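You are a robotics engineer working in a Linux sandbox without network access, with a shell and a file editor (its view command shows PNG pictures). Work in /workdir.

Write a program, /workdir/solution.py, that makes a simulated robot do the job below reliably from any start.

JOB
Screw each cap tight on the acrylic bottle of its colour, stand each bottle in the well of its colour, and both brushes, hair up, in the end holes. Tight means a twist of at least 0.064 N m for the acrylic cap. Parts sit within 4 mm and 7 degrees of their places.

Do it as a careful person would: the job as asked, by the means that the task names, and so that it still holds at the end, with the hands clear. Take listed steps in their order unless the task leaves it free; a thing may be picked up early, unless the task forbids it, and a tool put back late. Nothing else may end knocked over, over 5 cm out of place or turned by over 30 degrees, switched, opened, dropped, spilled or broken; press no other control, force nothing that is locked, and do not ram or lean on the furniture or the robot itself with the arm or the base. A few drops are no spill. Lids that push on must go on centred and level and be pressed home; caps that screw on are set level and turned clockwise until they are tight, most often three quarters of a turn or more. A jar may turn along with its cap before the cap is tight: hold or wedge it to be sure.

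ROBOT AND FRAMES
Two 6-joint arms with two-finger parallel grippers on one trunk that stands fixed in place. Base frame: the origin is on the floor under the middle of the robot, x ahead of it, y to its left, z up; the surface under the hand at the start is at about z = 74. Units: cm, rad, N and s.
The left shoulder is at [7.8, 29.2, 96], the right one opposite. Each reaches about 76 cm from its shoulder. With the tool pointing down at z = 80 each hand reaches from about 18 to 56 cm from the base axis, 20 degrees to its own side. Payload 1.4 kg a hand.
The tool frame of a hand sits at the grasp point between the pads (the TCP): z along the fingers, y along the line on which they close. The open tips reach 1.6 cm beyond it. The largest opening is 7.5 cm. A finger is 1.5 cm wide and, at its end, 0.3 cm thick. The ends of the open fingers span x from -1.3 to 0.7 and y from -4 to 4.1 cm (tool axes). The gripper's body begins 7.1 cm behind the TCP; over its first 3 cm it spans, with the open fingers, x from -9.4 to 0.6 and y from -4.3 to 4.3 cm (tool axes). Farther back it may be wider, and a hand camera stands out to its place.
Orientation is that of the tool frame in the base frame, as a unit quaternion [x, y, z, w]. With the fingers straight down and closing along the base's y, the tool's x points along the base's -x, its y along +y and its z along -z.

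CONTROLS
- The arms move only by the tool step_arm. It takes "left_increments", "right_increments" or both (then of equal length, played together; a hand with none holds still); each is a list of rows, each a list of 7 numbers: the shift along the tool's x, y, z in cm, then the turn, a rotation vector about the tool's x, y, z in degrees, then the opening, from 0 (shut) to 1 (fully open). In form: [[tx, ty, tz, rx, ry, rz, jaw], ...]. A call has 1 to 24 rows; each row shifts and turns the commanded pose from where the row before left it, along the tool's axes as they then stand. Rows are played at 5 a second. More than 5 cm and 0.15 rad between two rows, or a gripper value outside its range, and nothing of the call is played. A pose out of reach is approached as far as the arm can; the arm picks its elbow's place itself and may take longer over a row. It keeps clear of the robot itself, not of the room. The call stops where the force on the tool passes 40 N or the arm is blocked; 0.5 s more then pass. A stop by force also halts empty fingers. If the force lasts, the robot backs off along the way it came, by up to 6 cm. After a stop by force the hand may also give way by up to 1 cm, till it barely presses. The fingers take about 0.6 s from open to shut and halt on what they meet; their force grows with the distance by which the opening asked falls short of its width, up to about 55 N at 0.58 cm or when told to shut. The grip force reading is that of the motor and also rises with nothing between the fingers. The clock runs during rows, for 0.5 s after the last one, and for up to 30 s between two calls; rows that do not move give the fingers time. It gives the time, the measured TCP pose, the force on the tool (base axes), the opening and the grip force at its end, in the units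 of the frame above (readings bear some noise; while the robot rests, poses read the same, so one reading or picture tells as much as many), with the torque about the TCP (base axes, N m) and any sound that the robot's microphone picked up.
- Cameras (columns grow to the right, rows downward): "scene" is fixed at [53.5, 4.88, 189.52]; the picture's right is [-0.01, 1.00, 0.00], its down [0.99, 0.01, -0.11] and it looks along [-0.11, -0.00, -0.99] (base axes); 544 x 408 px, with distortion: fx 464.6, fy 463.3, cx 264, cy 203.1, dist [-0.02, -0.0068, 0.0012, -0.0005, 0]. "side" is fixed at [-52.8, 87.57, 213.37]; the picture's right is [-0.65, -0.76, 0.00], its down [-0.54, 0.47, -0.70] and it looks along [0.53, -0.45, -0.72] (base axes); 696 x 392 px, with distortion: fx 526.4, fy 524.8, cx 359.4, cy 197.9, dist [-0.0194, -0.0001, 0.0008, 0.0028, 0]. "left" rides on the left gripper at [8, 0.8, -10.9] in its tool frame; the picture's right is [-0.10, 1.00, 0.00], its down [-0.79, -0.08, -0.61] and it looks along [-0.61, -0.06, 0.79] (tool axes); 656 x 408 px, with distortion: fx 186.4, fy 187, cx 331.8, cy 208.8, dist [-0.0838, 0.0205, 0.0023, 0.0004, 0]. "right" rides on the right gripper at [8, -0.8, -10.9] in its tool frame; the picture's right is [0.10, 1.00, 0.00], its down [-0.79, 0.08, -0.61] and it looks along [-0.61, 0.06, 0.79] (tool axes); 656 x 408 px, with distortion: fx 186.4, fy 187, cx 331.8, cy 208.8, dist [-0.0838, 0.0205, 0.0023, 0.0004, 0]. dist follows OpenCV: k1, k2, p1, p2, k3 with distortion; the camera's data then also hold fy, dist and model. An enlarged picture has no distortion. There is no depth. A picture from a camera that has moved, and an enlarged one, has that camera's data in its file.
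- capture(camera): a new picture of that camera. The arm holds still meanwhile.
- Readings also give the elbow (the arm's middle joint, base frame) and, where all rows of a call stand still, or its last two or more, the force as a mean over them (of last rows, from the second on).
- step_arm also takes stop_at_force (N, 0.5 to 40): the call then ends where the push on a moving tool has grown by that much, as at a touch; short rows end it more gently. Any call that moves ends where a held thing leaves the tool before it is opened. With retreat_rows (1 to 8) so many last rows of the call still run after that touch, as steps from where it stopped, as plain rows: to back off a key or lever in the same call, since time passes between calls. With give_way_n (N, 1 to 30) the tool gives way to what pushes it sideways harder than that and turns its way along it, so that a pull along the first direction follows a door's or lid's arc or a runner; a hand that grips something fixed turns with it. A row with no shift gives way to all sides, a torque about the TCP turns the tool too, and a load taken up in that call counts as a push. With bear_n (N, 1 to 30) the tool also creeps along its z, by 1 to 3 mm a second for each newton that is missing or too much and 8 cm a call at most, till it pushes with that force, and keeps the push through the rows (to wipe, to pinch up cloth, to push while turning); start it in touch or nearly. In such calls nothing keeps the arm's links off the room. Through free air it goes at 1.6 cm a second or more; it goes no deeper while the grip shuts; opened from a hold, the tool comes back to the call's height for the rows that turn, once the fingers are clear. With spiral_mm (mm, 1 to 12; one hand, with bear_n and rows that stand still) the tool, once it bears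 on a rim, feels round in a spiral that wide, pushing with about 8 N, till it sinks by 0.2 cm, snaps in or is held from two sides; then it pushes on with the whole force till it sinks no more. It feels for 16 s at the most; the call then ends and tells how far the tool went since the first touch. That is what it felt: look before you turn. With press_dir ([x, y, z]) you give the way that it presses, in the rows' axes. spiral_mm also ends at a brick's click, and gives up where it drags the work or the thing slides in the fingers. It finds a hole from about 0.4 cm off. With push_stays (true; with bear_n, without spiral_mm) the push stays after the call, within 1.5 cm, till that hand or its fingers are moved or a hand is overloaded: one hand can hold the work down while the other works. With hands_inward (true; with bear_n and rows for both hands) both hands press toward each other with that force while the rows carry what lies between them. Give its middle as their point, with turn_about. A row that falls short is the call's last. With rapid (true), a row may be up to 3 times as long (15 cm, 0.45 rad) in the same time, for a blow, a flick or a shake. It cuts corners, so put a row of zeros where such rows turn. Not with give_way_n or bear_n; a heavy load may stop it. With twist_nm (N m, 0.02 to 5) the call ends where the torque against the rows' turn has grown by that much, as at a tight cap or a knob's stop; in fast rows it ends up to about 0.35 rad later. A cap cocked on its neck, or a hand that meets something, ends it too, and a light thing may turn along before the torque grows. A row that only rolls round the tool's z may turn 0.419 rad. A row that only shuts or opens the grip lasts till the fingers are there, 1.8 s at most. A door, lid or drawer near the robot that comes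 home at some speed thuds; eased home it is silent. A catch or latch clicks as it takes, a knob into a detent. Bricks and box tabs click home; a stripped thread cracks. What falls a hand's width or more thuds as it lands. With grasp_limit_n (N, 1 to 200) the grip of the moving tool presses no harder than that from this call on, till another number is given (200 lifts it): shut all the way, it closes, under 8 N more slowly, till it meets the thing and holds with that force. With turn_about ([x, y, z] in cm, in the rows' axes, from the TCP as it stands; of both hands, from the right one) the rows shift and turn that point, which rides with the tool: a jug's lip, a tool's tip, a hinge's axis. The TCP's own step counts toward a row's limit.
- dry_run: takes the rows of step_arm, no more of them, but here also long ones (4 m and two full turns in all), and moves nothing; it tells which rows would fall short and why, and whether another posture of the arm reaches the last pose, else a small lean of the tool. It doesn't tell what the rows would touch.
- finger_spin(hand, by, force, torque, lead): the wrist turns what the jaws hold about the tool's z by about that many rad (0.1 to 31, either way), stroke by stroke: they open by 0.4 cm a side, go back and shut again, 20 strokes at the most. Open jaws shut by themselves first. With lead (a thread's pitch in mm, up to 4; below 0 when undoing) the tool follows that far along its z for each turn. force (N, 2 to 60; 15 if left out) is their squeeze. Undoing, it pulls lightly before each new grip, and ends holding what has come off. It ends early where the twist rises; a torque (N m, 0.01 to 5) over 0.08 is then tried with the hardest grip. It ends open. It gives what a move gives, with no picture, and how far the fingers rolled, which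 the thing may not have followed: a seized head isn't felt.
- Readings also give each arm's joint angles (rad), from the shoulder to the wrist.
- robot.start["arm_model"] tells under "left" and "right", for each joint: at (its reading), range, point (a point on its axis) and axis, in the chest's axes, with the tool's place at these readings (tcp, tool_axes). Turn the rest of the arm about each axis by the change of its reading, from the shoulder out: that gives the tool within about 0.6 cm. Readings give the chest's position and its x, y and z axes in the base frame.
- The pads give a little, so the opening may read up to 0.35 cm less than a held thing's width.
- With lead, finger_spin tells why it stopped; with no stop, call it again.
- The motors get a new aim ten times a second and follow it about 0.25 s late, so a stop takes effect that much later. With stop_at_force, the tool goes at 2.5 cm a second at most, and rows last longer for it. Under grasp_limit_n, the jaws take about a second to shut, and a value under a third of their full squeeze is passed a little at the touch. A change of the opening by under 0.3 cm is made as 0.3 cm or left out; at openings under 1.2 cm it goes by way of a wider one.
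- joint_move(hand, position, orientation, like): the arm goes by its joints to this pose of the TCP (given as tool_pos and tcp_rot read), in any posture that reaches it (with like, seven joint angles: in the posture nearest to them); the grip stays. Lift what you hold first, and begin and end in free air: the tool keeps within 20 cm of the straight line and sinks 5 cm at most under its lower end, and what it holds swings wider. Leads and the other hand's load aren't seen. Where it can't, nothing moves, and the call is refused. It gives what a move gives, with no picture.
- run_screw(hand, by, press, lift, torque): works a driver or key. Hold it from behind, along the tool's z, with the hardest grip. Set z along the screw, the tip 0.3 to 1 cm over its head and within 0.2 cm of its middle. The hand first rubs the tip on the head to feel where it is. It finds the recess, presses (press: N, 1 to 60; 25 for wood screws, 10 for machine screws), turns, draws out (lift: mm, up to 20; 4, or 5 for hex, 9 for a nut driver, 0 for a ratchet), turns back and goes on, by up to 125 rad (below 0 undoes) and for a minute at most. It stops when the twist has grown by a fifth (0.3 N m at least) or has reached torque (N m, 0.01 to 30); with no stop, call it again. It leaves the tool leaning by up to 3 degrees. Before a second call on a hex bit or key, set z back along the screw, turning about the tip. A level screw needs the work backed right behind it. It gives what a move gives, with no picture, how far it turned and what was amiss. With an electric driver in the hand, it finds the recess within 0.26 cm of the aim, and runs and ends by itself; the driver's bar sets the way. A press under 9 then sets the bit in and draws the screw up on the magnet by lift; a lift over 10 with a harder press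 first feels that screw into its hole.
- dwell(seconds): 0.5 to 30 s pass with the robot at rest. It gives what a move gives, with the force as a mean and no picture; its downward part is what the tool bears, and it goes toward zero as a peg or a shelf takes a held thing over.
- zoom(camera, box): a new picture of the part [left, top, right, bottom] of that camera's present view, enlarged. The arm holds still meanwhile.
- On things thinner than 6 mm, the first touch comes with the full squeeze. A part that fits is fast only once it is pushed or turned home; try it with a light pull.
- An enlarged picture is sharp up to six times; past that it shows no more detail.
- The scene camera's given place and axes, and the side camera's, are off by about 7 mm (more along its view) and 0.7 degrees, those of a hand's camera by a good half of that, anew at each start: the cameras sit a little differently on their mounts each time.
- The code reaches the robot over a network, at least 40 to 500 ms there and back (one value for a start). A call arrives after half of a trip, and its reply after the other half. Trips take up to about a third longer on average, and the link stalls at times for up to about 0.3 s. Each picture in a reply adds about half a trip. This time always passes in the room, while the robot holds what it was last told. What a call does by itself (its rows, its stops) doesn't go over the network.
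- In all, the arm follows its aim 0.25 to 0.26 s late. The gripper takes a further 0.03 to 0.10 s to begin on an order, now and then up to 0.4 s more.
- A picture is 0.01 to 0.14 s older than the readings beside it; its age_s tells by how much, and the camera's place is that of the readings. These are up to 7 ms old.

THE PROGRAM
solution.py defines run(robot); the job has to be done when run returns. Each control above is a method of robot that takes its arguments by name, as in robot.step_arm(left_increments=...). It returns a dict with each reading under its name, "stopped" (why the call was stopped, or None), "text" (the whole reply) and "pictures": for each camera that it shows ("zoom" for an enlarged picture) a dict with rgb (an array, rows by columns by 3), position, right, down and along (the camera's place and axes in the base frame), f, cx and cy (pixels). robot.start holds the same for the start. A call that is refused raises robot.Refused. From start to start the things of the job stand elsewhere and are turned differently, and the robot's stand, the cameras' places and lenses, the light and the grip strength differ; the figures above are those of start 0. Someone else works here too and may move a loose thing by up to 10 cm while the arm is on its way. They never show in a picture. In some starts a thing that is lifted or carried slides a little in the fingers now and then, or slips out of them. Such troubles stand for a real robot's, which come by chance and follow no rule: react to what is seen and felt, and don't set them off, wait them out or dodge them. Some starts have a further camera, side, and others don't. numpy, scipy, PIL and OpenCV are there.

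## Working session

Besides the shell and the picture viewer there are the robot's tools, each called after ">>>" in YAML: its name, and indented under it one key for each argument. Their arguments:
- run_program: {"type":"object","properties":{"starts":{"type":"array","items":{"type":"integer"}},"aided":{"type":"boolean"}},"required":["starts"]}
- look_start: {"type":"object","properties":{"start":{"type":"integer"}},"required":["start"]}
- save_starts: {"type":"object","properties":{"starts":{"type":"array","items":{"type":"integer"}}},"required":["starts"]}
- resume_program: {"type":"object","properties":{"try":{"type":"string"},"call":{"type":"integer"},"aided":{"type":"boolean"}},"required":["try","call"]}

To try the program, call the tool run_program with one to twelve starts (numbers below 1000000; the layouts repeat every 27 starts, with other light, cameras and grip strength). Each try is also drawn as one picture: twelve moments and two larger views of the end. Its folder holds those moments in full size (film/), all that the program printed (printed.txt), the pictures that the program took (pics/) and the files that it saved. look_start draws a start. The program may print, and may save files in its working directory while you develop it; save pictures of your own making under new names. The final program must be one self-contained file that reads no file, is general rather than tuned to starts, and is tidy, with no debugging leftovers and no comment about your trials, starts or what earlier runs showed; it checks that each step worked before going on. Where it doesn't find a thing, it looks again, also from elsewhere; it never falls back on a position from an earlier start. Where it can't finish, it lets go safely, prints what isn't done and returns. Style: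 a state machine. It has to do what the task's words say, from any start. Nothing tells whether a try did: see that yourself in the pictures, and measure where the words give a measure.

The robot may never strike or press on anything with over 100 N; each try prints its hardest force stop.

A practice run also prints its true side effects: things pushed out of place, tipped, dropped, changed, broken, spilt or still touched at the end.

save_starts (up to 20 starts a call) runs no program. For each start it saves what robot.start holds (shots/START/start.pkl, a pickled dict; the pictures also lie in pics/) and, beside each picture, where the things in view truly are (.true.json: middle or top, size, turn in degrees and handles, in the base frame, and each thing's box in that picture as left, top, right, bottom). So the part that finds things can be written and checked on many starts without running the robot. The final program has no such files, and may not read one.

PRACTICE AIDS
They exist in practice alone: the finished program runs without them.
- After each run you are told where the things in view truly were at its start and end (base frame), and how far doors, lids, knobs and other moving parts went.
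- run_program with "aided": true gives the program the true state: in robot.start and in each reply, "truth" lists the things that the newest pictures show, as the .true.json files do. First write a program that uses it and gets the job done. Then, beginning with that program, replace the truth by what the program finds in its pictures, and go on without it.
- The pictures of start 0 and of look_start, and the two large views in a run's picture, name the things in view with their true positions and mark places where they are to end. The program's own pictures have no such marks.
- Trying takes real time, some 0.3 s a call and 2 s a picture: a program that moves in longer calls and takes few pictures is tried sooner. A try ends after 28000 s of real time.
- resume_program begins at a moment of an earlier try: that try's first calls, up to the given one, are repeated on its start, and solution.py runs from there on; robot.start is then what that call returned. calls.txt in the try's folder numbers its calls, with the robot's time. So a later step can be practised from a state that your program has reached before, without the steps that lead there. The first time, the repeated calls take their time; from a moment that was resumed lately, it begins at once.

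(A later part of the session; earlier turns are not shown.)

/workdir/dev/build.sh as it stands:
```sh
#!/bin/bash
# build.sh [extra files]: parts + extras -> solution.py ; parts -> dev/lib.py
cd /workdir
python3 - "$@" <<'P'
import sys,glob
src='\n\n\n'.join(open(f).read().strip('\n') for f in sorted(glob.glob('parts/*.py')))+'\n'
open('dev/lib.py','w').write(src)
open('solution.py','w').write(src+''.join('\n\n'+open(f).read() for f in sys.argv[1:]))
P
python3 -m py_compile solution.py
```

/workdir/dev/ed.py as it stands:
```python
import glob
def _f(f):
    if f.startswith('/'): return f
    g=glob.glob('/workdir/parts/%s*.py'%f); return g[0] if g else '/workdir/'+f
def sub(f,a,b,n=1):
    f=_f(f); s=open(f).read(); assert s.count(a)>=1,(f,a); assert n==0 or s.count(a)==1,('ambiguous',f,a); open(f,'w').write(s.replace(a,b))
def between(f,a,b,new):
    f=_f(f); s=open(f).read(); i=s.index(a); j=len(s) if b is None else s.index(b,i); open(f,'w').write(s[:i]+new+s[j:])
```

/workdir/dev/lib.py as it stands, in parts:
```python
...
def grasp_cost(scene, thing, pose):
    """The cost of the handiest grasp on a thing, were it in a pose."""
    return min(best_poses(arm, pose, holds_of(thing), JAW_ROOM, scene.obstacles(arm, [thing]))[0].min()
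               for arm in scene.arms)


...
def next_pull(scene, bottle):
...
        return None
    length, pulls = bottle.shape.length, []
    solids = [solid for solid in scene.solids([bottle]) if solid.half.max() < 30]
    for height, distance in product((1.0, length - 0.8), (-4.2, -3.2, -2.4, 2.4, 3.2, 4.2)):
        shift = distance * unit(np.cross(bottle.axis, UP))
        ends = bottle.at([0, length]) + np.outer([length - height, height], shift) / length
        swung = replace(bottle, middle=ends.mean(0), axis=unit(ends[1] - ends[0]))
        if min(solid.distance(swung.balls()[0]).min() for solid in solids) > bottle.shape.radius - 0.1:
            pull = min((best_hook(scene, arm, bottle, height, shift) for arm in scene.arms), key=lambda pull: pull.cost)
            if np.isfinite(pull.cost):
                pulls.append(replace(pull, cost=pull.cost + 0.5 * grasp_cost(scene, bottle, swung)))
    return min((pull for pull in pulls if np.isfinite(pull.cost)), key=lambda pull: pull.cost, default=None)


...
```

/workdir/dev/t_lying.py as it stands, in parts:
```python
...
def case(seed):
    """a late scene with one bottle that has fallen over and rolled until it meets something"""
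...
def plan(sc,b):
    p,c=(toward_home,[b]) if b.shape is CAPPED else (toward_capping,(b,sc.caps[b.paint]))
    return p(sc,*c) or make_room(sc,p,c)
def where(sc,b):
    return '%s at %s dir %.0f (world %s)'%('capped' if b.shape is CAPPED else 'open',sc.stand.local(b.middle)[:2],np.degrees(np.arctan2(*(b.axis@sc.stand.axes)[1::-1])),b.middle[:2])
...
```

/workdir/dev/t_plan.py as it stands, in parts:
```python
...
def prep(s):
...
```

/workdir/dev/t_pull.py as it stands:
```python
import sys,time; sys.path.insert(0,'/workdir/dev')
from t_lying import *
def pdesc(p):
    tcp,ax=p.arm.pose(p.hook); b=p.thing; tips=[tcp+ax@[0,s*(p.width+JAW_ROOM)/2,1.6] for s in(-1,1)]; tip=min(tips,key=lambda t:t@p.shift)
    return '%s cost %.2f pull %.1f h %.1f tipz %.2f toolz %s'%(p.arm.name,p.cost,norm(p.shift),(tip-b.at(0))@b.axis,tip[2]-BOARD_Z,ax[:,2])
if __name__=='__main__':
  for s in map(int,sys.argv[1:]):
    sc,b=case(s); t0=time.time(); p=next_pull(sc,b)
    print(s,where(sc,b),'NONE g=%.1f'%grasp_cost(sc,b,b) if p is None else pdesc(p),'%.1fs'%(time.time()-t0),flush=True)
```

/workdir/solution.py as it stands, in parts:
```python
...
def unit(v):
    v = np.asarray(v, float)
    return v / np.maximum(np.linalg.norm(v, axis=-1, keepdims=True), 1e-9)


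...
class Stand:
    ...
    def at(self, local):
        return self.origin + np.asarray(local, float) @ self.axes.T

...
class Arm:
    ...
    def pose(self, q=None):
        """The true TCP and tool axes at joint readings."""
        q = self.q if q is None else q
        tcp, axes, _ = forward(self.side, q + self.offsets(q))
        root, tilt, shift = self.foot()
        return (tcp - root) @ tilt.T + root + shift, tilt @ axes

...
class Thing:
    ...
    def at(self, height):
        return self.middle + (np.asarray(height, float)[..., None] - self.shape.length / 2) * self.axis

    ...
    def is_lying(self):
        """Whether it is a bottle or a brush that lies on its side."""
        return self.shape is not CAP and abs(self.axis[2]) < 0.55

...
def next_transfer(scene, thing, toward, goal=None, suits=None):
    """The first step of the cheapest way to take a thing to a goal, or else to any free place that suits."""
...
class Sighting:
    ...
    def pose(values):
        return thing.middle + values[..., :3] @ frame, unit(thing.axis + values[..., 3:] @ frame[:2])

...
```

```bash
cd /workdir && python3 - <<'P'
import sys; sys.path.insert(0,'dev')
from ed import *
sub('70','''    """For a lying bottle that the fingers can't get round, the best pull after which they can; else None."""
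    if not bottle.is_lying() or np.isfinite(grasp_cost(scene, bottle, bottle)):''','''    """For a bottle that lies so that it can't be stood up, the pull that leaves it easiest to grasp; else None."""
    if not bottle.is_lying() or next_transfer(scene, bottle, bottle.middle, suits=lambda pose: True):''')
P
dev/build.sh; cp runs/039_start493/solution.py solution.py
cat > dev/t_pull2.py <<'P'
import sys,time; sys.path.insert(0,'/workdir/dev')
from t_pull import *
for s in map(int,sys.argv[1:]):
    sc,b=case(s); t0=time.time(); w=where(sc,b); n=0
    while n<5:
        p=next_pull(sc,b)
        if p is None: break
        tcp,ax=p.arm.pose(p.hook); L=b.shape.length; h=L-.8 if (tcp-b.middle)@b.axis>0 else 1.0
        ends=b.at([0,L])+0.7*np.outer([L-h,h],p.shift)/L; b.middle,b.axis=ends.mean(0),unit(ends[1]-ends[0]); n+=1; b.failures+=1
    t=plan(sc,b); print(s,w,'pulls',n,'NONE' if t is None else 'ok %.1f'%t.cost,'%.0fs'%(time.time()-t0),flush=True)
P
set -- $(cat /tmp/bad.txt); (timeout 560 python3 dev/t_pull2.py "${@:1:22}" > /tmp/p0.txt 2>&1 &); timeout 560 python3 dev/t_pull2.py "${@:23}" > /tmp/p1.txt 2>&1; sleep 15; cat /tmp/p0.txt /tmp/p1.txt
cat > /tmp/t_init.py <<'P'
import sys,time; sys.path.insert(0,'/workdir/dev')
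from t_plan import *
for s in (0,6,10,14,16,18,21,22):
    sc=prep(s)
    for b in sc.bottles:
        t0=time.time()
        if b.is_lying(): print(s,b,b.middle,next_pull(sc,b) is not None,'%.1f s'%(time.time()-t0))
P
python3 /tmp/t_init.py
```

```text
3 capped at [ 4.98 -9.68] dir 90 (world [57.58 -6.68]) pulls 0 NONE 1s
4 capped at [4.98 2.1 ] dir 91 (world [47.58 10.1 ]) pulls 1 ok 8.2 8s
7 capped at [5.25 7.76] dir -86 (world [52.85  5.76]) pulls 1 ok 6.2 6s
10 open at [ 5.09 15.49] dir -87 (world [52.69 23.49]) pulls 2 ok 7.5 17s
12 open at [-4.99 -2.2 ] dir -89 (world [52.61  0.8 ]) pulls 1 NONE 2s
14 capped at [-5.19  3.49] dir 93 (world [47.41 -3.51]) pulls 1 ok 31.9 12s
21 capped at [  6.82 -12.89] dir -118 (world [ 49.42 -14.89]) pulls 1 ok 7.8 14s
23 capped at [ 5.   -0.11] dir 90 (world [ 47.6  -12.11]) pulls 1 ok 10.9 12s
26 capped at [ 5.13 11.16] dir -96 (world [57.92 -9.63]) pulls 1 ok 30.0 12s
31 open at [ 6.77 -8.67] dir 64 (world [49.37 -0.67]) pulls 1 ok 6.6 14s
33 capped at [5.12 2.18] dir -96 (world [42.72 10.18]) pulls 2 ok 8.3 13s
35 open at [ 3.78 19.24] dir -33 (world [56.38 27.24]) pulls 1 ok 27.2 11s
38 open at [ -5.03 -13.5 ] dir -89 (world [ 52.57 -15.5 ]) pulls 2 ok 22.8 12s
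39 capped at [ 5.03 -1.82] dir -89 (world [62.63  1.18]) pulls 0 NONE 1s
45 capped at [-5.27  8.34] dir 94 (world [47.33  1.34]) pulls 1 ok 11.7 8s
46 open at [-5.02 -0.77] dir 89 (world [47.58  2.23]) pulls 1 ok 7.5 11s
50 capped at [ -4.98 -18.07] dir 89 (world [ 37.62 -30.07]) pulls 1 ok 7.4 11s
52 capped at [-5.14  6.99] dir -84 (world [37.46  9.99]) pulls 1 ok 7.1 5s
55 capped at [-5.32  4.44] dir 94 (world [42.28  7.44]) pulls 1 ok 8.2 5s
65 capped at [  5.03 -16.33] dir 93 (world [ 62.63 -18.33]) pulls 0 NONE 1s
66 capped at [5.11 7.81] dir 96 (world [62.71 10.81]) pulls 0 NONE 1s
69 capped at [ -5.26 -10.24] dir 94 (world [ 42.34 -17.24]) pulls 1 ok 6.5 6s
73 open at [-5.23 15.25] dir -82 (world [47.37 18.25]) pulls 2 ok 26.0 16s
74 capped at [ 4.96 13.38] dir -91 (world [57.56 11.38]) pulls 0 NONE 1s
75 capped at [-5.06 -1.74] dir -86 (world [37.54 -3.74]) pulls 1 ok 8.2 6s
76 capped at [-17.18 -11.27] dir 1 (world [ 30.42 -13.27]) pulls 1 ok 8.7 14s
81 capped at [ 5.09 -8.27] dir -88 (world [52.69 -5.27]) pulls 0 NONE 1s
85 capped at [ 5.3 -5.2] dir 86 (world [47.9  2.8]) pulls 1 ok 5.3 5s
86 capped at [-5.04 -7.55] dir 91 (world [ 42.56 -14.55]) pulls 2 ok 7.9 14s
88 open at [ -5.13 -17.96] dir 113 (world [ 42.47 -19.96]) pulls 1 ok 6.0 14s
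89 capped at [ -9.38 -11.2 ] dir 78 (world [43.22 -3.2 ]) pulls 1 ok 9.0 5s
92 capped at [ 6.37 12.82] dir -72 (world [63.97 10.82]) pulls 0 NONE 1s
94 open at [5.05 0.11] dir -93 (world [57.65 -1.89]) pulls 0 NONE 1s
100 capped at [5.12 4.01] dir 96 (world [57.72  7.01]) pulls 0 NONE 1s
104 capped at [  5.26 -18.46] dir -166 (world [ 47.86 -30.46]) pulls 1 ok 7.1 10s
105 open at [ 5.  -7.5] dir -89 (world [47.6 -9.5]) pulls 2 ok 6.5 14s
107 open at [ -4.95 -18.94] dir -87 (world [ 29.5  -23.79]) pulls 1 ok 6.4 5s
109 open at [-3.22 18.62] dir -179 (world [44.38 21.62]) pulls 1 ok 21.2 12s
110 capped at [ 5.06 13.41] dir -89 (world [52.66 16.41]) pulls 1 ok 10.7 11s
111 open at [-5.12 -5.06] dir 85 (world [47.48 -2.06]) pulls 2 ok 8.3 12s
115 open at [5.07 7.51] dir -94 (world [52.67  5.51]) pulls 2 ok 9.1 13s
0 the bottle of well 2 [39.6 49.9 75.7] False 3.1 s
6 the bottle of well 4 [31.7 55.2 75.7] False 4.3 s
10 the bottle of well 3 [ 41.  -38.5  75.7] False 2.8 s
14 the bottle of well 5 [ 41.  -52.8  75.8] False 2.3 s
16 the bottle of well 5 [ 51.1 -53.3  75.8] False 5.4 s
18 the bottle of well 5 [ 37.3 -53.3  75.7] False 2.0 s
21 the bottle of well 1 [32.5 45.4 75.8] False 2.7 s
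22 the bottle of well 2 [27.2 44.3 75.7] False 2.6 s
```

```bash
cd /workdir; ls; ls runs | tail -30; md5sum solution.py; cat dev/build.sh; cat dev/go.sh
```

```text
__pycache__
dev
parts
pics
runs
shots
solution.py
start0
view
038_start424
038_start425
038_start426
038_start427
038_start428
039_start483
039_start484
039_start485
039_start486
039_start487
039_start488
039_start489
039_start490
039_start491
039_start492
039_start493
039_start494
040_start490
041_start514
041_start515
041_start517
041_start518
041_start522
041_start524
041_start526
041_start530
041_start532
041_start536
041_start538
041_start539
39ebbe8868dbb2aa201905a5ef0538a7  solution.py
#!/bin/bash
# build.sh [extra files]: parts + extras -> solution.py ; parts -> dev/lib.py
cd /workdir
python3 - "$@" <<'P'
import sys,glob
src='\n\n\n'.join(open(f).read().strip('\n') for f in sorted(glob.glob('parts/*.py')))+'\n'
open('dev/lib.py','w').write(src)
open('solution.py','w').write(src+''.join('\n\n'+open(f).read() for f in sys.argv[1:]))
P
python3 -m py_compile solution.py
#!/bin/bash
# go.sh "python config line(s)": build with harness; e.g. go.sh "RESUME=('019_start2',80); MODES={None:'0b'}"
cd /workdir; python3 - "$1" <<'Q'
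import sys
open('dev/trace_cfg.py','w').write(open('dev/trace.py').read().replace('#CONFIG',sys.argv[1]))
Q
dev/build.sh dev/harness.py dev/trace_cfg.py
```

```bash
cd /workdir; for f in parts/*; do diff -u /tmp/parts_039/$(basename $f) $f; done
```

```text
--- /tmp/parts_039/00_head.py	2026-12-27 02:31:58.902195885 +0000
+++ parts/00_head.py	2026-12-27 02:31:58.923309380 +0000
@@ -10,7 +10,7 @@
 from dataclasses import dataclass, replace
 from enum import Enum
 from functools import cached_property
-from itertools import chain
+from itertools import chain, product
 
 import cv2
 import numpy as np
--- /tmp/parts_039/70_planning.py	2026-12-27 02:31:58.902275305 +0000
+++ parts/70_planning.py	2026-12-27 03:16:24.521981944 +0000
@@ -24,6 +24,17 @@
     onto: Thing = None                  # the bottle, if the goal is on its neck
 
 
+@dataclass
+class Pull:
+    """One way to draw a lying bottle away from what it has rolled against, with a fingertip behind it."""
+    arm: Arm
+    thing: Thing
+    width: float
+    hook: np.ndarray                    # joint angles with the fingertip in place
+    shift: np.ndarray
+    cost: float
+
+
 def frame_of(axis):
     return np.stack([*across(axis), axis], -1)
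 
@@ -214,6 +225,48 @@
     return next(filter(None, transfers), None)
 
 
+def grasp_cost(scene, thing, pose):
+    """The cost of the handiest grasp on a thing, were it in a pose."""
+    return min(best_poses(arm, pose, holds_of(thing), JAW_ROOM, scene.obstacles(arm, [thing]))[0].min()
+               for arm in scene.arms)
+
+
+def best_hook(scene, arm, bottle, height, shift):
+    """The best pull by one arm that shifts a lying bottle at a height along it."""
+    slope, tilt, lean, turn = grid(degrees(0, 45, 9), degrees(-10, 30, 10), degrees(-60, 60, 15), [0, np.pi])
+    way, radius = unit(shift), np.interp(height, *bottle.shape.profile.T)
+    axes = from_vector(np.outer(tilt, np.cross(UP, way))) @ tool_axes(np.arctan2(*bottle.axis[1::-1]) + turn, lean)
+    width = 2 * max(radius, CAP.radius)
+    sides = np.stack([-np.round(axes[:, 2, 0], 1), -axes[..., 1] @ way, axes[:, 2, 2] ** 2], 1)
+    corners = np.sign(sides) * [FINGER_FRONT, (width + JAW_ROOM) / 2, FINGER[0, 0]]      # the lowest one of the rear tip
+    grooves = bottle.at(height) + (radius + 0.1) * (np.outer(np.sin(slope), UP) - np.outer(np.cos(slope), way))
+    tcp, back = grooves - apply(axes, corners), BACK_OFF * axes[..., 2]
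+    q = arm.joints(np.stack([tcp - back, tcp, tcp + shift / 2, tcp + shift, tcp + shift - back]), axes)
+    room, clear = joint_room(q).min(0), np.zeros(len(axes))
+    trial = (room > LEAST_ROOM) & (clearance(arm, q[:2], width + JAW_ROOM, bottle.solids()).min(0) > 0.02)
+    clear[trial] = clearance(arm, q[:, trial], width + JAW_ROOM, scene.obstacles(arm, [bottle])).min(0)
+    cost = 3 * np.maximum(0.3 - room, 0) + 4 * np.maximum(0.35 - clear, 0) + 2 * slope ** 2 + 0.3 * lean ** 2
+    cost = np.where(clear > LEAST_CLEARANCE, cost, np.inf)
+    return Pull(arm, bottle, width, q[1, cost.argmin()], shift, cost.min())
+
+
+def next_pull(scene, bottle):
+    """For a bottle that lies so that it can't be stood up, the pull that leaves it easiest to grasp; else None."""
+    if not bottle.is_lying() or next_transfer(scene, bottle, bottle.middle, suits=lambda pose: True):
+        return None
+    length, pulls = bottle.shape.length, []
+    solids = [solid for solid in scene.solids([bottle]) if solid.half.max() < 30]
+    for height, distance in product((1.0, length - 0.8), (-4.2, -3.2, -2.4, 2.4, 3.2, 4.2)):
+        shift = distance * unit(np.cross(bottle.axis, UP))
+        ends = bottle.at([0, length]) + np.outer([length - height, height], shift) / length
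+        swung = replace(bottle, middle=ends.mean(0), axis=unit(ends[1] - ends[0]))
+        if min(solid.distance(swung.balls()[0]).min() for solid in solids) > bottle.shape.radius - 0.1:
+            pull = min((best_hook(scene, arm, bottle, height, shift) for arm in scene.arms), key=lambda pull: pull.cost)
+            if np.isfinite(pull.cost):
+                pulls.append(replace(pull, cost=pull.cost + 0.5 * grasp_cost(scene, bottle, swung)))
+    return min((pull for pull in pulls if np.isfinite(pull.cost)), key=lambda pull: pull.cost, default=None)
+
+
 def rise(arm, q, height, drift=DRIFTS[0]):
     """Joint angles up from q, with a drift at first, until hand and load are above a height; None if out of reach."""
     tcp, axes = arm.pose(q)
--- /tmp/parts_039/90_hands.py	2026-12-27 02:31:58.902347065 +0000
+++ parts/90_hands.py	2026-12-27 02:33:18.765503568 +0000
@@ -111,6 +111,21 @@
         arm.load = replace(held, middle=held.middle * [1, 0, 1], axis=unit(held.axis * [1, 0, 1]))
         thing.middle = None
 
+    def pull_clear(self, pull):
+        """Reach behind a lying bottle and draw it into the open; where it rolls to has to be found anew."""
+        arm, bottle = pull.arm, pull.thing
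+        tcp, axes = arm.pose(pull.hook)
+        hooked = bottle.seen_from(tcp, axes)
+        self.approach(arm, tcp, axes, bottle, pull.width)
+        self.inspect(arm, bottle)
+        tcp, axes = pose_to_hold(bottle, hooked, axes)
+        if clearance(arm, arm.joints(tcp, axes), arm.gap, self.scene.obstacles(arm, [bottle])) < -0.3:
+            raise Trouble(f"there is no room for a finger behind {bottle}")
+        arm.settle(arm.glide(tcp - 0.5 * BACK_OFF * axes[:, 2], axes, 0.8), 0.09, TCP)
+        self.scene.lose(bottle)
+        for place in (tcp, tcp + pull.shift, tcp + pull.shift - BACK_OFF * axes[:, 2]):
+            arm.glide(place, axes, 0.4)
+
     def hover(self, goal):
         """The height above a goal at which a load leaves a clear view of it."""
         return max(self.scene.depth_of(goal) + 1.6, 4.2)
--- /tmp/parts_039/95_job.py	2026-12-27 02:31:58.902373415 +0000
+++ parts/95_job.py	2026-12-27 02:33:18.766078678 +0000
@@ -5,7 +5,7 @@
 
 
 class State(Enum):
-    START, SURVEY, CHOOSE, PICK, PLACE, TIGHTEN, RECOVER, VERIFY, FINISH, DONE = range(10)
+    START, SURVEY, CHOOSE, PULL, PICK, PLACE, TIGHTEN, RECOVER, VERIFY, FINISH, DONE = range(11)
 
 
 class Job:
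@@ -16,7 +16,7 @@
         self.scene, self.state = self.worker.scene, State.START
         self.early_views = []               # pictures from before the first survey
         self.subject = None                 # the thing that is being worked on
-        self.transfer, self.origin, self.turning = None, None, None
+        self.transfer, self.origin, self.turning, self.pulling = None, None, None, None
         self.searches = 0                   # surveys since anything was last moved
         self.setbacks = 0                   # troubles since a step last went well
         self.unloadings = 0                 # tries to get rid of what was last picked up
@@ -66,9 +66,15 @@
             if self.turning:
                 self.subject = bottle
                 return State.TIGHTEN
+        for bottle in bottles:
+            self.pulling = next_pull(scene, bottle)
+            if self.pulling:
+                self.subject = bottle
+                return State.PULL
         pairs = [(bottle, scene.caps[bottle.paint]) for bottle in bottles
                  if bottle in loose or scene.caps[bottle.paint] in usable]
         homeless = [thing for thing in usable if not thing.capping and not scene.is_home(thing)]
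+        homeless.sort(key=Thing.is_lying, reverse=True)         # full wells would hem in what lies beside them
         for plan, cases in ((toward_capping, pairs),
                             (toward_home, [[thing] for thing in homeless if thing.shape is CAPPED]),
                             (toward_home, [[thing] for thing in homeless if thing.shape is BRUSH])):
@@ -79,6 +85,12 @@
                 return State.PICK
         return State.VERIFY
 
+    def pull(self):
+        self.searches = 0
+        self.worker.pull_clear(self.pulling)
+        self.subject.failures += 1
+        return State.SURVEY
+
     def pick(self):
         self.searches = self.unloadings = 0
         self.worker.pick(self.transfer)
```

```bash
cd /workdir; cat dev/harness.py; cat dev/trace.py; sed -n 1135,1155p runs/039_start493/calls.txt; cat runs/039_start493/printed.txt | tail -30
```

```text
import pickle, time, traceback
np.set_printoptions(precision=2,suppress=True,linewidth=200)
_S1,_S2=SCREWING[1:3]
LOGF=open('log.txt','w')
def P(*a): print(*a,file=LOGF,flush=True)
class Counting:
    """robot wrapper that counts calls (for resume_program) """
    def __init__(s,robot,n=0): s.__dict__.update(r=robot,n=n,start=robot.start,Refused=robot.Refused,last=robot.start,t=robot.start['t'],truth=[])
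    def __getattr__(s,k):
        f=getattr(s.r,k)
        def g(**kw):
            s.last=f(**kw); s.n+=1; s.t=s.last.get('t',s.t)
            if s.last.get('pictures') and s.last.get('truth') is not None: s.truth=s.last['truth']
            if s.last.get('stopped'): P('   [call %d %s stopped: %s]'%(s.n,k,s.last['stopped']))
            odd={k:v for k,v in s.last.items() if not k.startswith(('left_','right_','chest')) and 'joints allow' not in k and k not in ('stopped','text','t','pictures','truth')}
            if odd and k!='zoom': P('   [call %d %s]'%(s.n,str(odd)[:300]))
            return s.last
        return g
def dump(path,robot,obj):
    class Pk(pickle.Pickler):
        def persistent_id(s,o):
            if o is robot: return 'robot'
            if isinstance(o,type) and globals().get(o.__name__) is o: return 'cls:'+o.__name__
            if isinstance(o,State): return 'state:'+o.name
            if isinstance(o,Shape): return next(('cls:'+k for k in ('CAP','BOTTLE','CAPPED','LOOSE','BRUSH','_S1','_S2') if globals()[k] is o),None)
        def reducer_override(s,o):
            if isinstance(o,View):
                return (object.__new__,(View,),{k:(None if k=='hidden' else v) for k,v in o.__dict__.items() if k not in ('edge_field','tint','softened','rgb')})
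            return NotImplemented
    with open(path,'wb') as f: Pk(f).dump(obj)
def load_state(path,robot):
    class Up(pickle.Unpickler):
        def persistent_load(s,p): return robot if p=='robot' else State[p[6:]] if p[:6]=='state:' else globals()[p[4:]]
    return Up(open(path,'rb')).load()
RESUME=None
PUT=()
LAY={}
FRESH=None
MODES={}
#CONFIG
_T0=time.process_time(); REC=[]
def _truth_of(thing,scene):
    """nearest true thing of that kind, in my frame"""
    R=_R[0]; st=[t for t in R.truth if t['name']=='paint stand']
    if st: _R[1]=Stand(*st[0]['centre'][:2],np.radians(st[0]['yaw']+90))
    if _R[1] is None or scene.stand is None: return None
    name={'cap':'acrylic cap','bottle':'acrylic bottle','brush':'shader brush'}[thing.shape.name]
    ref=thing.at(4.4) if name=='acrylic bottle' else thing.middle
    C=[(scene.stand.at(_R[1].local(np.array(t['centre']))),t) for t in R.truth if t['name']==name]
    if not C: return None
    c,t=min(C,key=lambda x:norm(x[0]-ref)); return ref-c,t
def _err(thing,scene):
    x=_truth_of(thing,scene)
    return '' if x is None else 'err %s tilt %.1f/%s'%(x[0],np.degrees(thing.tilt()),x[1]['tilt'])
def _near(name,p):
    C=[t for t in _R[0].truth if t['name']==name]
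    if not C or _R[1] is None: return None
    p=_R[1].at(_J[0].scene.stand.local(p)); t=min(C,key=lambda t:norm(t['centre']-p)); return t['centre'],t['yaw'],t['tilt']
_R=[None,None]; _J=[None]
def wrap(cls,name,before=None,after=None):
    f=getattr(cls,name) if isinstance(cls,type) else globals()[name]
    def g(*a,**k):
        if before: before(*a,**k)
        r=f(*a,**k)
        if after: after(r,*a,**k)
        return r
    if isinstance(cls,type): setattr(cls,name,g)
    else: globals()[name]=g
def slim(v):
    w=object.__new__(View); w.__dict__.update({k:x for k,x in v.__dict__.items() if k not in('rgb','hidden','edge_field','tint','softened')}); return w
def _look(view,cam,points):
    view.call=_R[0].n
    if isinstance(cam,HandCamera): view.hand=(cam.arm.pose(),cam.arm.gap)
wrap(Camera,'look',after=_look)
_deep=[0]
def _fit(r,thing,views,solids,spread,rng=None,side=None,slack=0.001):
    if _J[0].state.name not in('SURVEY','VERIFY'):
        REC.append(dict(thing=replace(thing),views=[slim(v) for v in views],solids=solids,spread=spread,side=side,slack=slack,out=r.thing,share=r.fit.share(),truth=_truth_of(r.thing,_J[0].scene)))
        if np.min(slack)<.01: P('      fit #%d %s L%.2f sp %.2f share %.2f n %s paint %.2f d %s %s'%(views[0].call,thing.shape.name,thing.shape.length,spread[1],r.fit.share(),'+'.join('%d/%d'%x for x in zip(r.fit.matched,r.fit.shown)),r.painted,r.thing.middle-thing.middle,_err(r.thing,_J[0].scene)))
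        elif r.is_absent(): P('      ABSENT #%d %s share %.2f n %d paint %.2f'%(views[0].call,thing,r.fit.share(),r.fit.count(),r.painted))
wrap(None,'fit_thing',after=_fit)
wrap(None,'fit_stand',after=lambda r,stand,view,*a: P('      stand #%d'%view.call,r and (r.origin-stand.origin,round(np.degrees(r.yaw-stand.yaw),2))))
wrap(Arm,'settle',after=lambda r,a,q,tol,pt: P('      settle %.2f/%.2f n%d'%(a.miss(q,pt),tol,_R[0].n)))
wrap(Arm,'calibrate',after=lambda r,a: len(a.stations)>=8 and P('   cal',a.name,len(a.stations),'%.2f'%r,np.degrees(a.errors[:6]),a.errors[6:9],np.degrees(a.errors[9:14]),a.errors[14:17]))
SENDS=[]
def _send(r,a,aims,**o):
    import sys
    names=[]; f=sys._getframe()
    while f:
        if f.f_code.co_name not in('g','_send','run','<module>','_run_code'): names.append(f.f_code.co_name)
        f=f.f_back
    SENDS.append(dict(n=_R[0].n,t=_R[0].t,side=a.side,aims=np.array(aims),q=a.q,force=a.force,moment=_R[0].last[a.name+'_moment'],gap=a.gap,where=names[:5],stopped=r,errors=a.errors))
wrap(Arm,'send',after=_send)
def _glide(r,a,tcp,axes,stride=1.0,push=0.0):
    if stride==0.4: P('      down push %d: off %s F %s'%(push,a.pose()[0]-tcp,a.force))
wrap(Arm,'glide',after=_glide)
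wrap(Worker,'close_on',after=lambda r,w,a,tcp,axes,th,width: P('      closed gap %.2f off %s'%(a.gap,a.pose()[0]-tcp)))
wrap(Worker,'inspect_load',after=lambda r,w,a,v: P('    load',a.load.middle,a.load.axis,'slid',r and round(r,2)))
wrap(Worker,'stroke',after=lambda r,w,a,tcp,arc,push,tw: P('    stroke %.0f of %d stopped %s'%(np.degrees(r[0]),10*len(arc)-10,r[1]),_near('acrylic cap',tcp),_near('acrylic bottle',tcp)))
wrap(Worker,'tighten',after=lambda r,w,b,a,arc: P('    stroke 0 of 0 stopped End',_near('acrylic cap',b.at(8.8)),_near('acrylic bottle',b.middle)))
wrap(Worker,'hanging',after=lambda r,w,a,b: P('    hangs',bool(r),r and (r.middle,r.axis),_near('acrylic bottle',b.middle)))
def _placed(r,w,arm,thing,goals,onto=None):
    t=onto or thing
    P('    placed',t,t.at(0),'home' if w.scene.is_home(t) else '',_near({'cap':'acrylic cap','bottle':'acrylic bottle','brush':'shader brush'}[thing.shape.name],t.middle),onto and _near('acrylic bottle',t.middle))
wrap(Worker,'place',after=_placed)
def _survey(r,job):
    for t in job.scene.things(): P('     ',t,t.shape.length,'MISSING' if t.middle is None else (t.middle,_err(t,job.scene)))
wrap(Job,'survey',after=_survey)
def _desc(t):
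    tcp,ax=t.arm.pose(t.pick)
    return '%s %s cost %.2f lean %.0f held %.0f from %s -> %s %s%s'%(t.thing,t.arm.name,t.cost,np.degrees(np.arccos(-ax[2,2])),np.degrees(np.arctan2(t.held.axis[0],-t.held.axis[2])),t.thing.middle,t.goal.at(0),'LYING' if t.goal.tilt()>1 else '','ONTO' if t.onto else '')
def _pdesc(p):
    tcp,ax=p.arm.pose(p.hook); b=p.thing; tip=min([tcp+ax@[0,s*(p.width+JAW_ROOM)/2,1.6] for s in(-1,1)],key=lambda t:t@p.shift); st=_J[0].scene.stand
    return '%s %s cost %.2f pull %.1f h %.1f tipz %.2f toolz %s at %s axis %s'%(b,p.arm.name,p.cost,norm(p.shift),(tip-b.at(0))@b.axis,tip[2]-BOARD_Z,ax[:,2],st.local(b.middle),b.axis@st.axes)
def _state(name):
    f=getattr(Job,name)
    def g(job):
        R=_R[0]
        if name in('choose','survey') and job.scene.hues is not None: dump('ck_%d.pkl'%R.n,R,job)
        P('%s call %d t %.0f cpu %.0f'%(name.upper(),R.n,R.t,time.process_time()-_T0),_desc(job.transfer) if name=='pick' else job.subject if name=='tighten' else _pdesc(job.pulling) if name=='pull' else '')
        try: return f(job)
        except Exception as e:
            P('  !!! %r'%e, '' if isinstance(e,Trouble) else traceback.format_exc()); raise
    setattr(Job,name,g)
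for _n in 'start survey choose pull pick place tighten recover verify finish'.split(): _state(_n)
import os
START=int(os.getcwd().split('start')[-1].split('_')[0])
def _limit(job):
    m=MODES.get(START,MODES.get(None))
    if m is None or job.scene.hues is None: return
    sc=job.scene
    for t in sc.bottles+sc.caps+sc.brushes:
        want=('b' in m) if t.shape is BRUSH else str(t.paint) in m
        if not want: t.failures=99
    if all(sc.is_home(t) or t.failures>=MOST_FAILURES for t in sc.bottles+sc.brushes):
        if '+' in m:
            MODES[START]=None
            for t in sc.bottles+sc.caps+sc.brushes: t.failures%=99
        else: job.searches=9
wrap(Job,'choose',before=_limit)
_choose=Job.choose; _goal=[]
def _put(job):
    sc=job.scene
    if START not in PUT or _goal==[None]: return _choose(job)
    if not _goal:
        job.worker.find_leaflet(); rng=np.random.default_rng(START); P('LEAFLET',sc.leaflet and sc.leaflet.centre-sc.leaflet.axes@[40,0,14])
        for k in range(200):
            p=sc.on_board(16.5+rng.uniform(1.8,8.5),rng.uniform(-34,34),TABLE_Z)[0]
            if not 1.8<sc.leaflet.distance(p)<(4.5 if START%2 else 9) or min(s.distance(p+UP) for s in sc.clutter())<2.5: continue
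            cap=min([c for c in sc.caps if not c.is_askew()],key=lambda c:norm(c.middle-p)+50*(c.middle[1]*p[1]<0))
            if next_transfer(sc,cap,p,cap.put(p)): _goal.extend([cap,p]); MODES[START]=str(cap.paint); P('PUT',cap,p,'leaflet at %.1f'%(sc.leaflet.distance(p)+.6)); break
    cap,p=_goal
    if norm(cap.at(0)-p)<1.2:
        _goal[:]=[None]; job.worker.park_both(); sc.lose(cap); sc.leaflet=None; cap.failures+=1; job.searches=0; P('FORGOTTEN'); return State.SURVEY
    job.transfer=next_transfer(sc,cap,p,cap.put(p)); job.subject,job.origin=cap,replace(cap)
    return State.PICK
Job.choose=_put
_choose2=Job.choose; _lay={}
def _pokes(sc,b,way,me):
    gap=abs(sc.stand.local(b.at(4.2))[0])-3.2-1.75
    tip=b.at(4.2)-2.6*way+0.1*UP; opts=[]
    for arm in sc.arms:
        for turn in (0,np.pi):
            for lean in degrees(-45,45,15):
                ax=tool_axes(np.arctan2(*np.cross(way,UP)[1::-1])+turn,lean); tcp=tip-1.6*ax[:,2]; end=tcp+(0.55+gap+0.15)*way
                q=arm.joints(np.array([tcp-BACK_OFF*ax[:,2],tcp,end,end-0.6*way-BACK_OFF*ax[:,2]]),ax)
                if joint_room(q).min()>0.08 and clearance(arm,q,0.0,sc.obstacles(arm,[me])).min()>0.1: opts.append((abs(lean)-joint_room(q).min(),len(opts),arm,tcp,end,ax))
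    return opts
def _poke(job,b,way):
    w,sc=job.worker,job.scene; _,_,arm,tcp,end,ax=min(_pokes(sc,b,way,b))
    w.approach(arm,tcp,ax,b,-JAW_ROOM+0.0); arm.settle(arm.glide(tcp,ax,0.8),0.1,TCP); sc.lose(b)
    for p in (end,end-0.6*way,end-0.6*way-BACK_OFF*ax[:,2]): arm.glide(p,ax,0.5)
    arm.grip(4); P('POKED')
def _laying(job):
    sc=job.scene
    if START not in LAY or _lay.get('done'): return _choose2(job)
    kind,side=LAY[START]; rng=np.random.default_rng(START); st=sc.stand
    if 'b' not in _lay:
        b=_lay['b']=min([b for b in sc.bottles if b.tilt()<.1],key=lambda b:norm(b.middle-sc.caps[b.paint].middle)*(kind=='capped')+100*(not turners(sc,b,[b]))+50*(b.middle[1]*sc.caps[b.paint].middle[1]<0)*(kind=='capped')+.3*norm(b.middle-st.origin))
        MODES[START]=str(b.paint); P('LAY',b,kind,side)
    b=_lay['b']
    if kind=='capped' and (b.shape is not CAPPED or b.capping): return _choose2(job)
    if 'goal' not in _lay:
        for k in range(80):
            g=replace(b,middle=st.at([side*(4.95+1.9),np.sign(st.local(b.middle)[1])*rng.uniform(0 if k<20 else -13,14),1.75]),axis=st.axes[:,1]*rng.choice([-1,1]))
            if min(s.distance(g.balls()[0]).min() for s in sc.clutter([b])+sc.rests)>2.4 and len(_pokes(sc,g,-side*st.axes[:,0],b))>2 and np.isfinite(grasp_cost(sc,b,g)) and next_transfer(sc,b,g.middle,g): _lay['goal']=g; P('GOAL',st.local(g.middle),g.axis); break
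    g=_lay['goal']
    if b.middle is not None and b.is_lying() and norm(b.middle-g.middle)<1.5:
        _lay['done']=True; _poke(job,b,-side*st.axes[:,0]); b.failures+=1; job.searches=0; return State.SURVEY
    job.transfer=next_transfer(sc,b,g.middle,g); job.subject,job.origin=b,replace(b)
    return State.PICK
Job.choose=_laying
def _enough(job):
    if _lay.get('done') and _lay['b'].middle is not None and _lay['b'].tilt()<0.1: P('UPRIGHT AGAIN'); return State.FINISH
    return _laying(job)
Job.choose=_enough
wrap(Surveyor,'find_leaflet',after=lambda r,w: P('  leaflet',w.scene.leaflet and w.scene.leaflet.centre-w.scene.leaflet.axes@[40,0,14]))
def run(robot):
    R=_R[0]=Counting(robot,RESUME[1] if RESUME else 0)
    if FRESH:
        R.start=dict(R.dwell(seconds=0.5)); R.start['pictures']={n:R.capture(camera=n)['pictures'][n] for n in('scene','left','right')}
    _J[0]=load_state('/workdir/runs/%s/ck_%d.pkl'%RESUME,R) if RESUME else Job(R)
    if FRESH:
        for b in _J[0].scene.bottles: b.shape=CAPPED
        _J[0].scene.bottles[4].failures=1
    if RESUME:
        _J[0].early_views=[]
        for a,vs in getattr(_J[0].worker,'located',{}).items():
            a.stations=[]
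            for v in vs: a.note(v)
    try: _J[0].run()
    finally:
        dump('rec.pkl',R,REC); dump('sends.pkl',R,SENDS); print('calls',R.n,'t',R.t,'cpu %.0f'%(time.process_time()-_T0),'MB',__import__('resource').getrusage(0).ru_maxrss//1024)
1135 1915.1 s step_arm
1136 1915.2 s zoom
1137 1916.8 s step_arm
1138 1918.3 s step_arm
1139 1918.5 s zoom
1140 1920.8 s step_arm
1141 1922.7 s step_arm
1142 1926.0 s step_arm
1143 1926.9 s joint_move
1144 1928.2 s step_arm
1145 1930.0 s step_arm
1146 1934.7 s step_arm
1147 1934.9 s zoom
1148 1935.2 s zoom
1149 1935.6 s zoom
1150 1936.0 s zoom
1151 1936.3 s zoom
1152 1936.5 s zoom
1153 1936.8 s zoom
1154 1937.1 s zoom
1155 1937.3 s zoom
PLACE: the left arm was stopped: stopped in row 10 (left hand): the held thing left the tool; the commanded pose is now the measured one
Not done: the bottle of well 5 is not in its place.
```

```bash
cd /workdir; cat parts/00_head.py; cat parts/95_job.py
```

```text
"""Screws five caps onto their paint bottles, and puts the bottles and two brushes into the stand.

The stand, whose shape is known, serves as the landmark for all cameras and for calibrating the arms. Things are
found by fitting their outlines and colours to pictures, and are measured anew before and after each step. One hand
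works while the other one, parked at the side, watches. `Job`, at the end of the file, is the state machine.

Lengths are in cm, angles in rad and forces in N; places are in the base frame unless said otherwise.
"""
from contextlib import contextmanager, suppress
from dataclasses import dataclass, replace
from enum import Enum
from functools import cached_property
from itertools import chain, product

import cv2
import numpy as np
from scipy.optimize import least_squares
from scipy.spatial.transform import Rotation

TABLE_Z, BOARD_Z = 74.0, 74.6


class Trouble(Exception):
    """A step did not go as planned."""

# ----------------------------------------------------------- state machine

MOST_STEPS, MOST_SEARCHES, MOST_SETBACKS = 300, 3, 12
USUAL_MOVES = 6                         # each further move of a thing counts as a failure


class State(Enum):
    START, SURVEY, CHOOSE, PULL, PICK, PLACE, TIGHTEN, RECOVER, VERIFY, FINISH, DONE = range(11)


class Job:
    """Each state is a method of the same name that gives the next state."""

    def __init__(self, robot):
        self.worker = Worker(robot)
        self.scene, self.state = self.worker.scene, State.START
        self.early_views = []               # pictures from before the first survey
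        self.subject = None                 # the thing that is being worked on
        self.transfer, self.origin, self.turning, self.pulling = None, None, None, None
        self.searches = 0                   # surveys since anything was last moved
        self.setbacks = 0                   # troubles since a step last went well
        self.unloadings = 0                 # tries to get rid of what was last picked up

    def run(self):
        steps = 0
        while self.state is not State.DONE:
            steps += 1
            if steps > MOST_STEPS or self.setbacks > MOST_SETBACKS:
                self.state = State.FINISH
            try:
                self.state = getattr(self, self.state.name.lower())()
            except Exception as trouble:        # whatever went wrong, the hands have to be freed
                print(f"{self.state.name}: {trouble}")
                self.setbacks += 1
                if self.subject:
                    self.subject.failures += 1
                self.state, self.subject = State.DONE if self.state is State.FINISH else State.RECOVER, None
        for line in self.undone() or ["All caps are tight, and all bottles and brushes stand in their places."]:
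            print(line)

    def start(self):
        worker = self.worker
        for arm in worker.arms:
            arm.anchor()
        worker.park_both()
        self.scene.stand = self.scene.board = None
        worker.find_stand()
        self.early_views = [view for arm in worker.arms[::-1] for view in worker.calibrate(arm)]
        self.scene.hues = self.scene.stand.hues(self.early_views)
        return State.SURVEY

    def survey(self):
        self.searches += 1
        views, self.early_views = self.early_views, []
        self.worker.survey(views)
        self.scene.lay_rests()
        return State.SURVEY if self.scene.missing() and self.searches < MOST_SEARCHES else State.CHOOSE

    def choose(self):
        """Caps come first, then the wells, then the brushes; what can't be done now is passed over."""
        scene, usable, self.subject = self.scene, self.scene.usable(), None
        bottles = [bottle for bottle in scene.bottles if bottle in usable]
        loose = [bottle for bottle in bottles if bottle.capping and bottle.shape is not BOTTLE]
        for bottle in loose:
            self.turning = next(iter(turners(scene, bottle, [bottle])), None)
            if self.turning:
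                self.subject = bottle
                return State.TIGHTEN
        for bottle in bottles:
            self.pulling = next_pull(scene, bottle)
            if self.pulling:
                self.subject = bottle
                return State.PULL
        pairs = [(bottle, scene.caps[bottle.paint]) for bottle in bottles
                 if bottle in loose or scene.caps[bottle.paint] in usable]
        homeless = [thing for thing in usable if not thing.capping and not scene.is_home(thing)]
        homeless.sort(key=Thing.is_lying, reverse=True)         # full wells would hem in what lies beside them
        for plan, cases in ((toward_capping, pairs),
                            (toward_home, [[thing] for thing in homeless if thing.shape is CAPPED]),
                            (toward_home, [[thing] for thing in homeless if thing.shape is BRUSH])):
            transfers = chain((plan(scene, *case) for case in cases), (make_room(scene, plan, case) for case in cases))
            self.transfer = next(filter(None, transfers), None)
            if self.transfer:
                self.subject, self.origin = self.transfer.thing, replace(self.transfer.thing)
                return State.PICK
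        return State.VERIFY

    def pull(self):
        self.searches = 0
        self.worker.pull_clear(self.pulling)
        self.subject.failures += 1
        return State.SURVEY

    def pick(self):
        self.searches = self.unloadings = 0
        self.worker.pick(self.transfer)
        return State.PLACE

    def place(self):
        transfer, thing = self.transfer, self.transfer.thing
        self.worker.place(transfer.arm, thing, [(transfer.goal, 0.0)], transfer.onto)
        thing.moves += 1
        thing.failures += thing.moves > USUAL_MOVES
        self.setbacks = 0
        return State.CHOOSE

    def tighten(self):
        self.searches = 0
        self.worker.tighten(self.subject, *self.turning)
        self.setbacks = 0
        return State.CHOOSE

    def recover(self):
        self.unloadings += 1
        self.free_hands(self.unloadings < 4)
        return State.START if self.scene.hues is None else State.SURVEY

    def free_hands(self, with_care):
        """Set down what a hand still holds, and take the open fingers away from whatever they are at."""
        worker, origin = self.worker, self.origin
        for arm in [arm for arm in worker.arms if not arm.parked]:
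            arm.anchor()
            worker.back_out(arm)
            if arm.load is not None and arm.gap > 0.5 and with_care:
                places = [*chain(*stopovers(self.scene, origin, origin.middle)), (origin.righted(), 1.0)]
                worker.place(arm, self.transfer.thing, places)
            elif arm.load is not None and arm.gap > 0.5:
                worker.put_down_here(arm)
            elif arm.opening == 0:
                worker.let_go(arm)

    def verify(self):
        views, stand = [], self.scene.stand
        for y in (-10, 10, 0):
            views += filter(None, [self.worker.look_at(cube(stand.at([0, y, 7]), 10), (27, 34), views)])
        review(self.scene, views, self.worker.rng)
        return State.SURVEY if self.undone() and self.searches < MOST_SEARCHES else State.FINISH

    def finish(self):
        self.free_hands(False)
        self.worker.park_both()
        return State.DONE

    def undone(self):
        scene = self.scene
        lines = [f"Not done: the cap on {bottle} is not tight." for bottle in scene.bottles
                 if bottle.shape is not CAPPED or bottle.capping]
        return lines + [f"Not done: {thing} is not in its place." for thing in scene.bottles + scene.brushes
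                        if not scene.is_home(thing)]


def run(robot):
    Job(robot).run()
```

```bash
cd /workdir; dev/go.sh "FRESH=True"; wc -l solution.py
```

```text
2598 solution.py
```

>>> resume_program:
  try: "039_start493"
  call: 1146
  aided: true

```text
start 493: the program ran to its end; ended at 5655 s after 1600 calls; force stops 1, the hardest at 50 N; side effects: none; picture: runs/042_start493/film.png
truly, at the start (base frame, cm): acrylic bottle middle [27.4, -16.2, 79.0], turned 179.0 degrees; acrylic bottle middle [57.9, -2.5, 79.0], turned 56.0 degrees; acrylic bottle middle [39.3, -17.8, 79.0], turned 64.0 degrees; acrylic bottle middle [41.2, 20.1, 79.0], turned 76.0 degrees; acrylic bottle middle [36.3, 30.8, 79.0], turned -15.0 degrees; shader brush middle [31.0, -1.7, 76.3], turned -1.0 degrees; shader brush middle [35.8, -1.7, 76.3], turned -1.0 degrees; acrylic cap middle [26.9, 16.4, 75.6], turned 60.0 degrees; acrylic cap middle [57.4, -11.6, 75.6], turned 11.0 degrees; acrylic cap middle [31.7, 23.1, 75.6], turned 55.0 degrees; acrylic cap middle [28.2, -25.5, 75.6], turned 61.0 degrees; acrylic cap middle [36.1, -25.0, 75.6], turned -179.0 degrees; painting board middle [43.0, -2.0, 75.1], turned -90.0 degrees; paint stand middle [47.6, -2.0, 77.9], turned -90.0 degrees
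truly, at the end (base frame, cm): acrylic bottle middle [44.1, 22.0, 79.0], turned 117.0 degrees; acrylic bottle middle [47.1, -12.7, 79.6], turned 55.0 degrees; acrylic bottle middle [45.3, -17.6, 79.6], turned 25.0 degrees; acrylic bottle middle [43.4, -22.7, 79.6], turned 25.0 degrees; acrylic bottle middle [41.4, -27.8, 79.6], turned -6.0 degrees; shader brush middle [50.6, -3.1, 84.9], turned 24.0 degrees; shader brush middle [39.7, -32.2, 84.9], turned 44.0 degrees; acrylic cap middle [44.1, 22.0, 83.4], turned 74.0 degrees; acrylic cap middle [47.1, -12.7, 84.0], turned 47.0 degrees; acrylic cap middle [45.3, -17.6, 84.0], turned -36.0 degrees; acrylic cap middle [43.4, -22.7, 84.0], turned -154.0 degrees; acrylic cap middle [41.4, -27.8, 84.0], turned -49.0 degrees
PICK: a brush is not to be seen where it should be
PICK: the bottle of well 5 is no longer where it was
PICK: the bottle of well 1 is not to be seen where it should be
PICK: the right arm was stopped: stopped in row 9 (right hand): the force on the tool passed its limit at 50 N (the readings are from after the stop); the commanded pose is now the measured one
PICK: the bottle of well 1 is no longer where it was
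PICK: the bottle of well 1 is not to be seen where it should be
PICK: the bottle of well 1 is not to be seen where it should be
PICK: the bottle of well 3 is no longer where it was
PICK: the bottle of well 1 is no longer where it was
PICK: the bottle of well 2 is no longer where it was
PICK: the bottle of well 2 is not to be seen where it should be
PICK: the bottle of well 2 is not to be seen where it should be
PICK: the bottle of well 2 is not to be seen where it should be
PICK: the bottle of well 1 is no longer where it was
PICK: the bottle of well 2 is no longer where it was
Not done: the bottle of well 1 is not in its place.
Not done: the bottle of well 2 is not in its place.
Not done: the bottle of well 3 is not in its place.
Not done: the bottle of well 4 is not in its place.
Not done: the bottle of well 5 is not in its place.
Not done: a brush is not in its place.
Not done: a brush is not in its place.
calls 1600 t 5655.1 cpu 1721 MB 354
```

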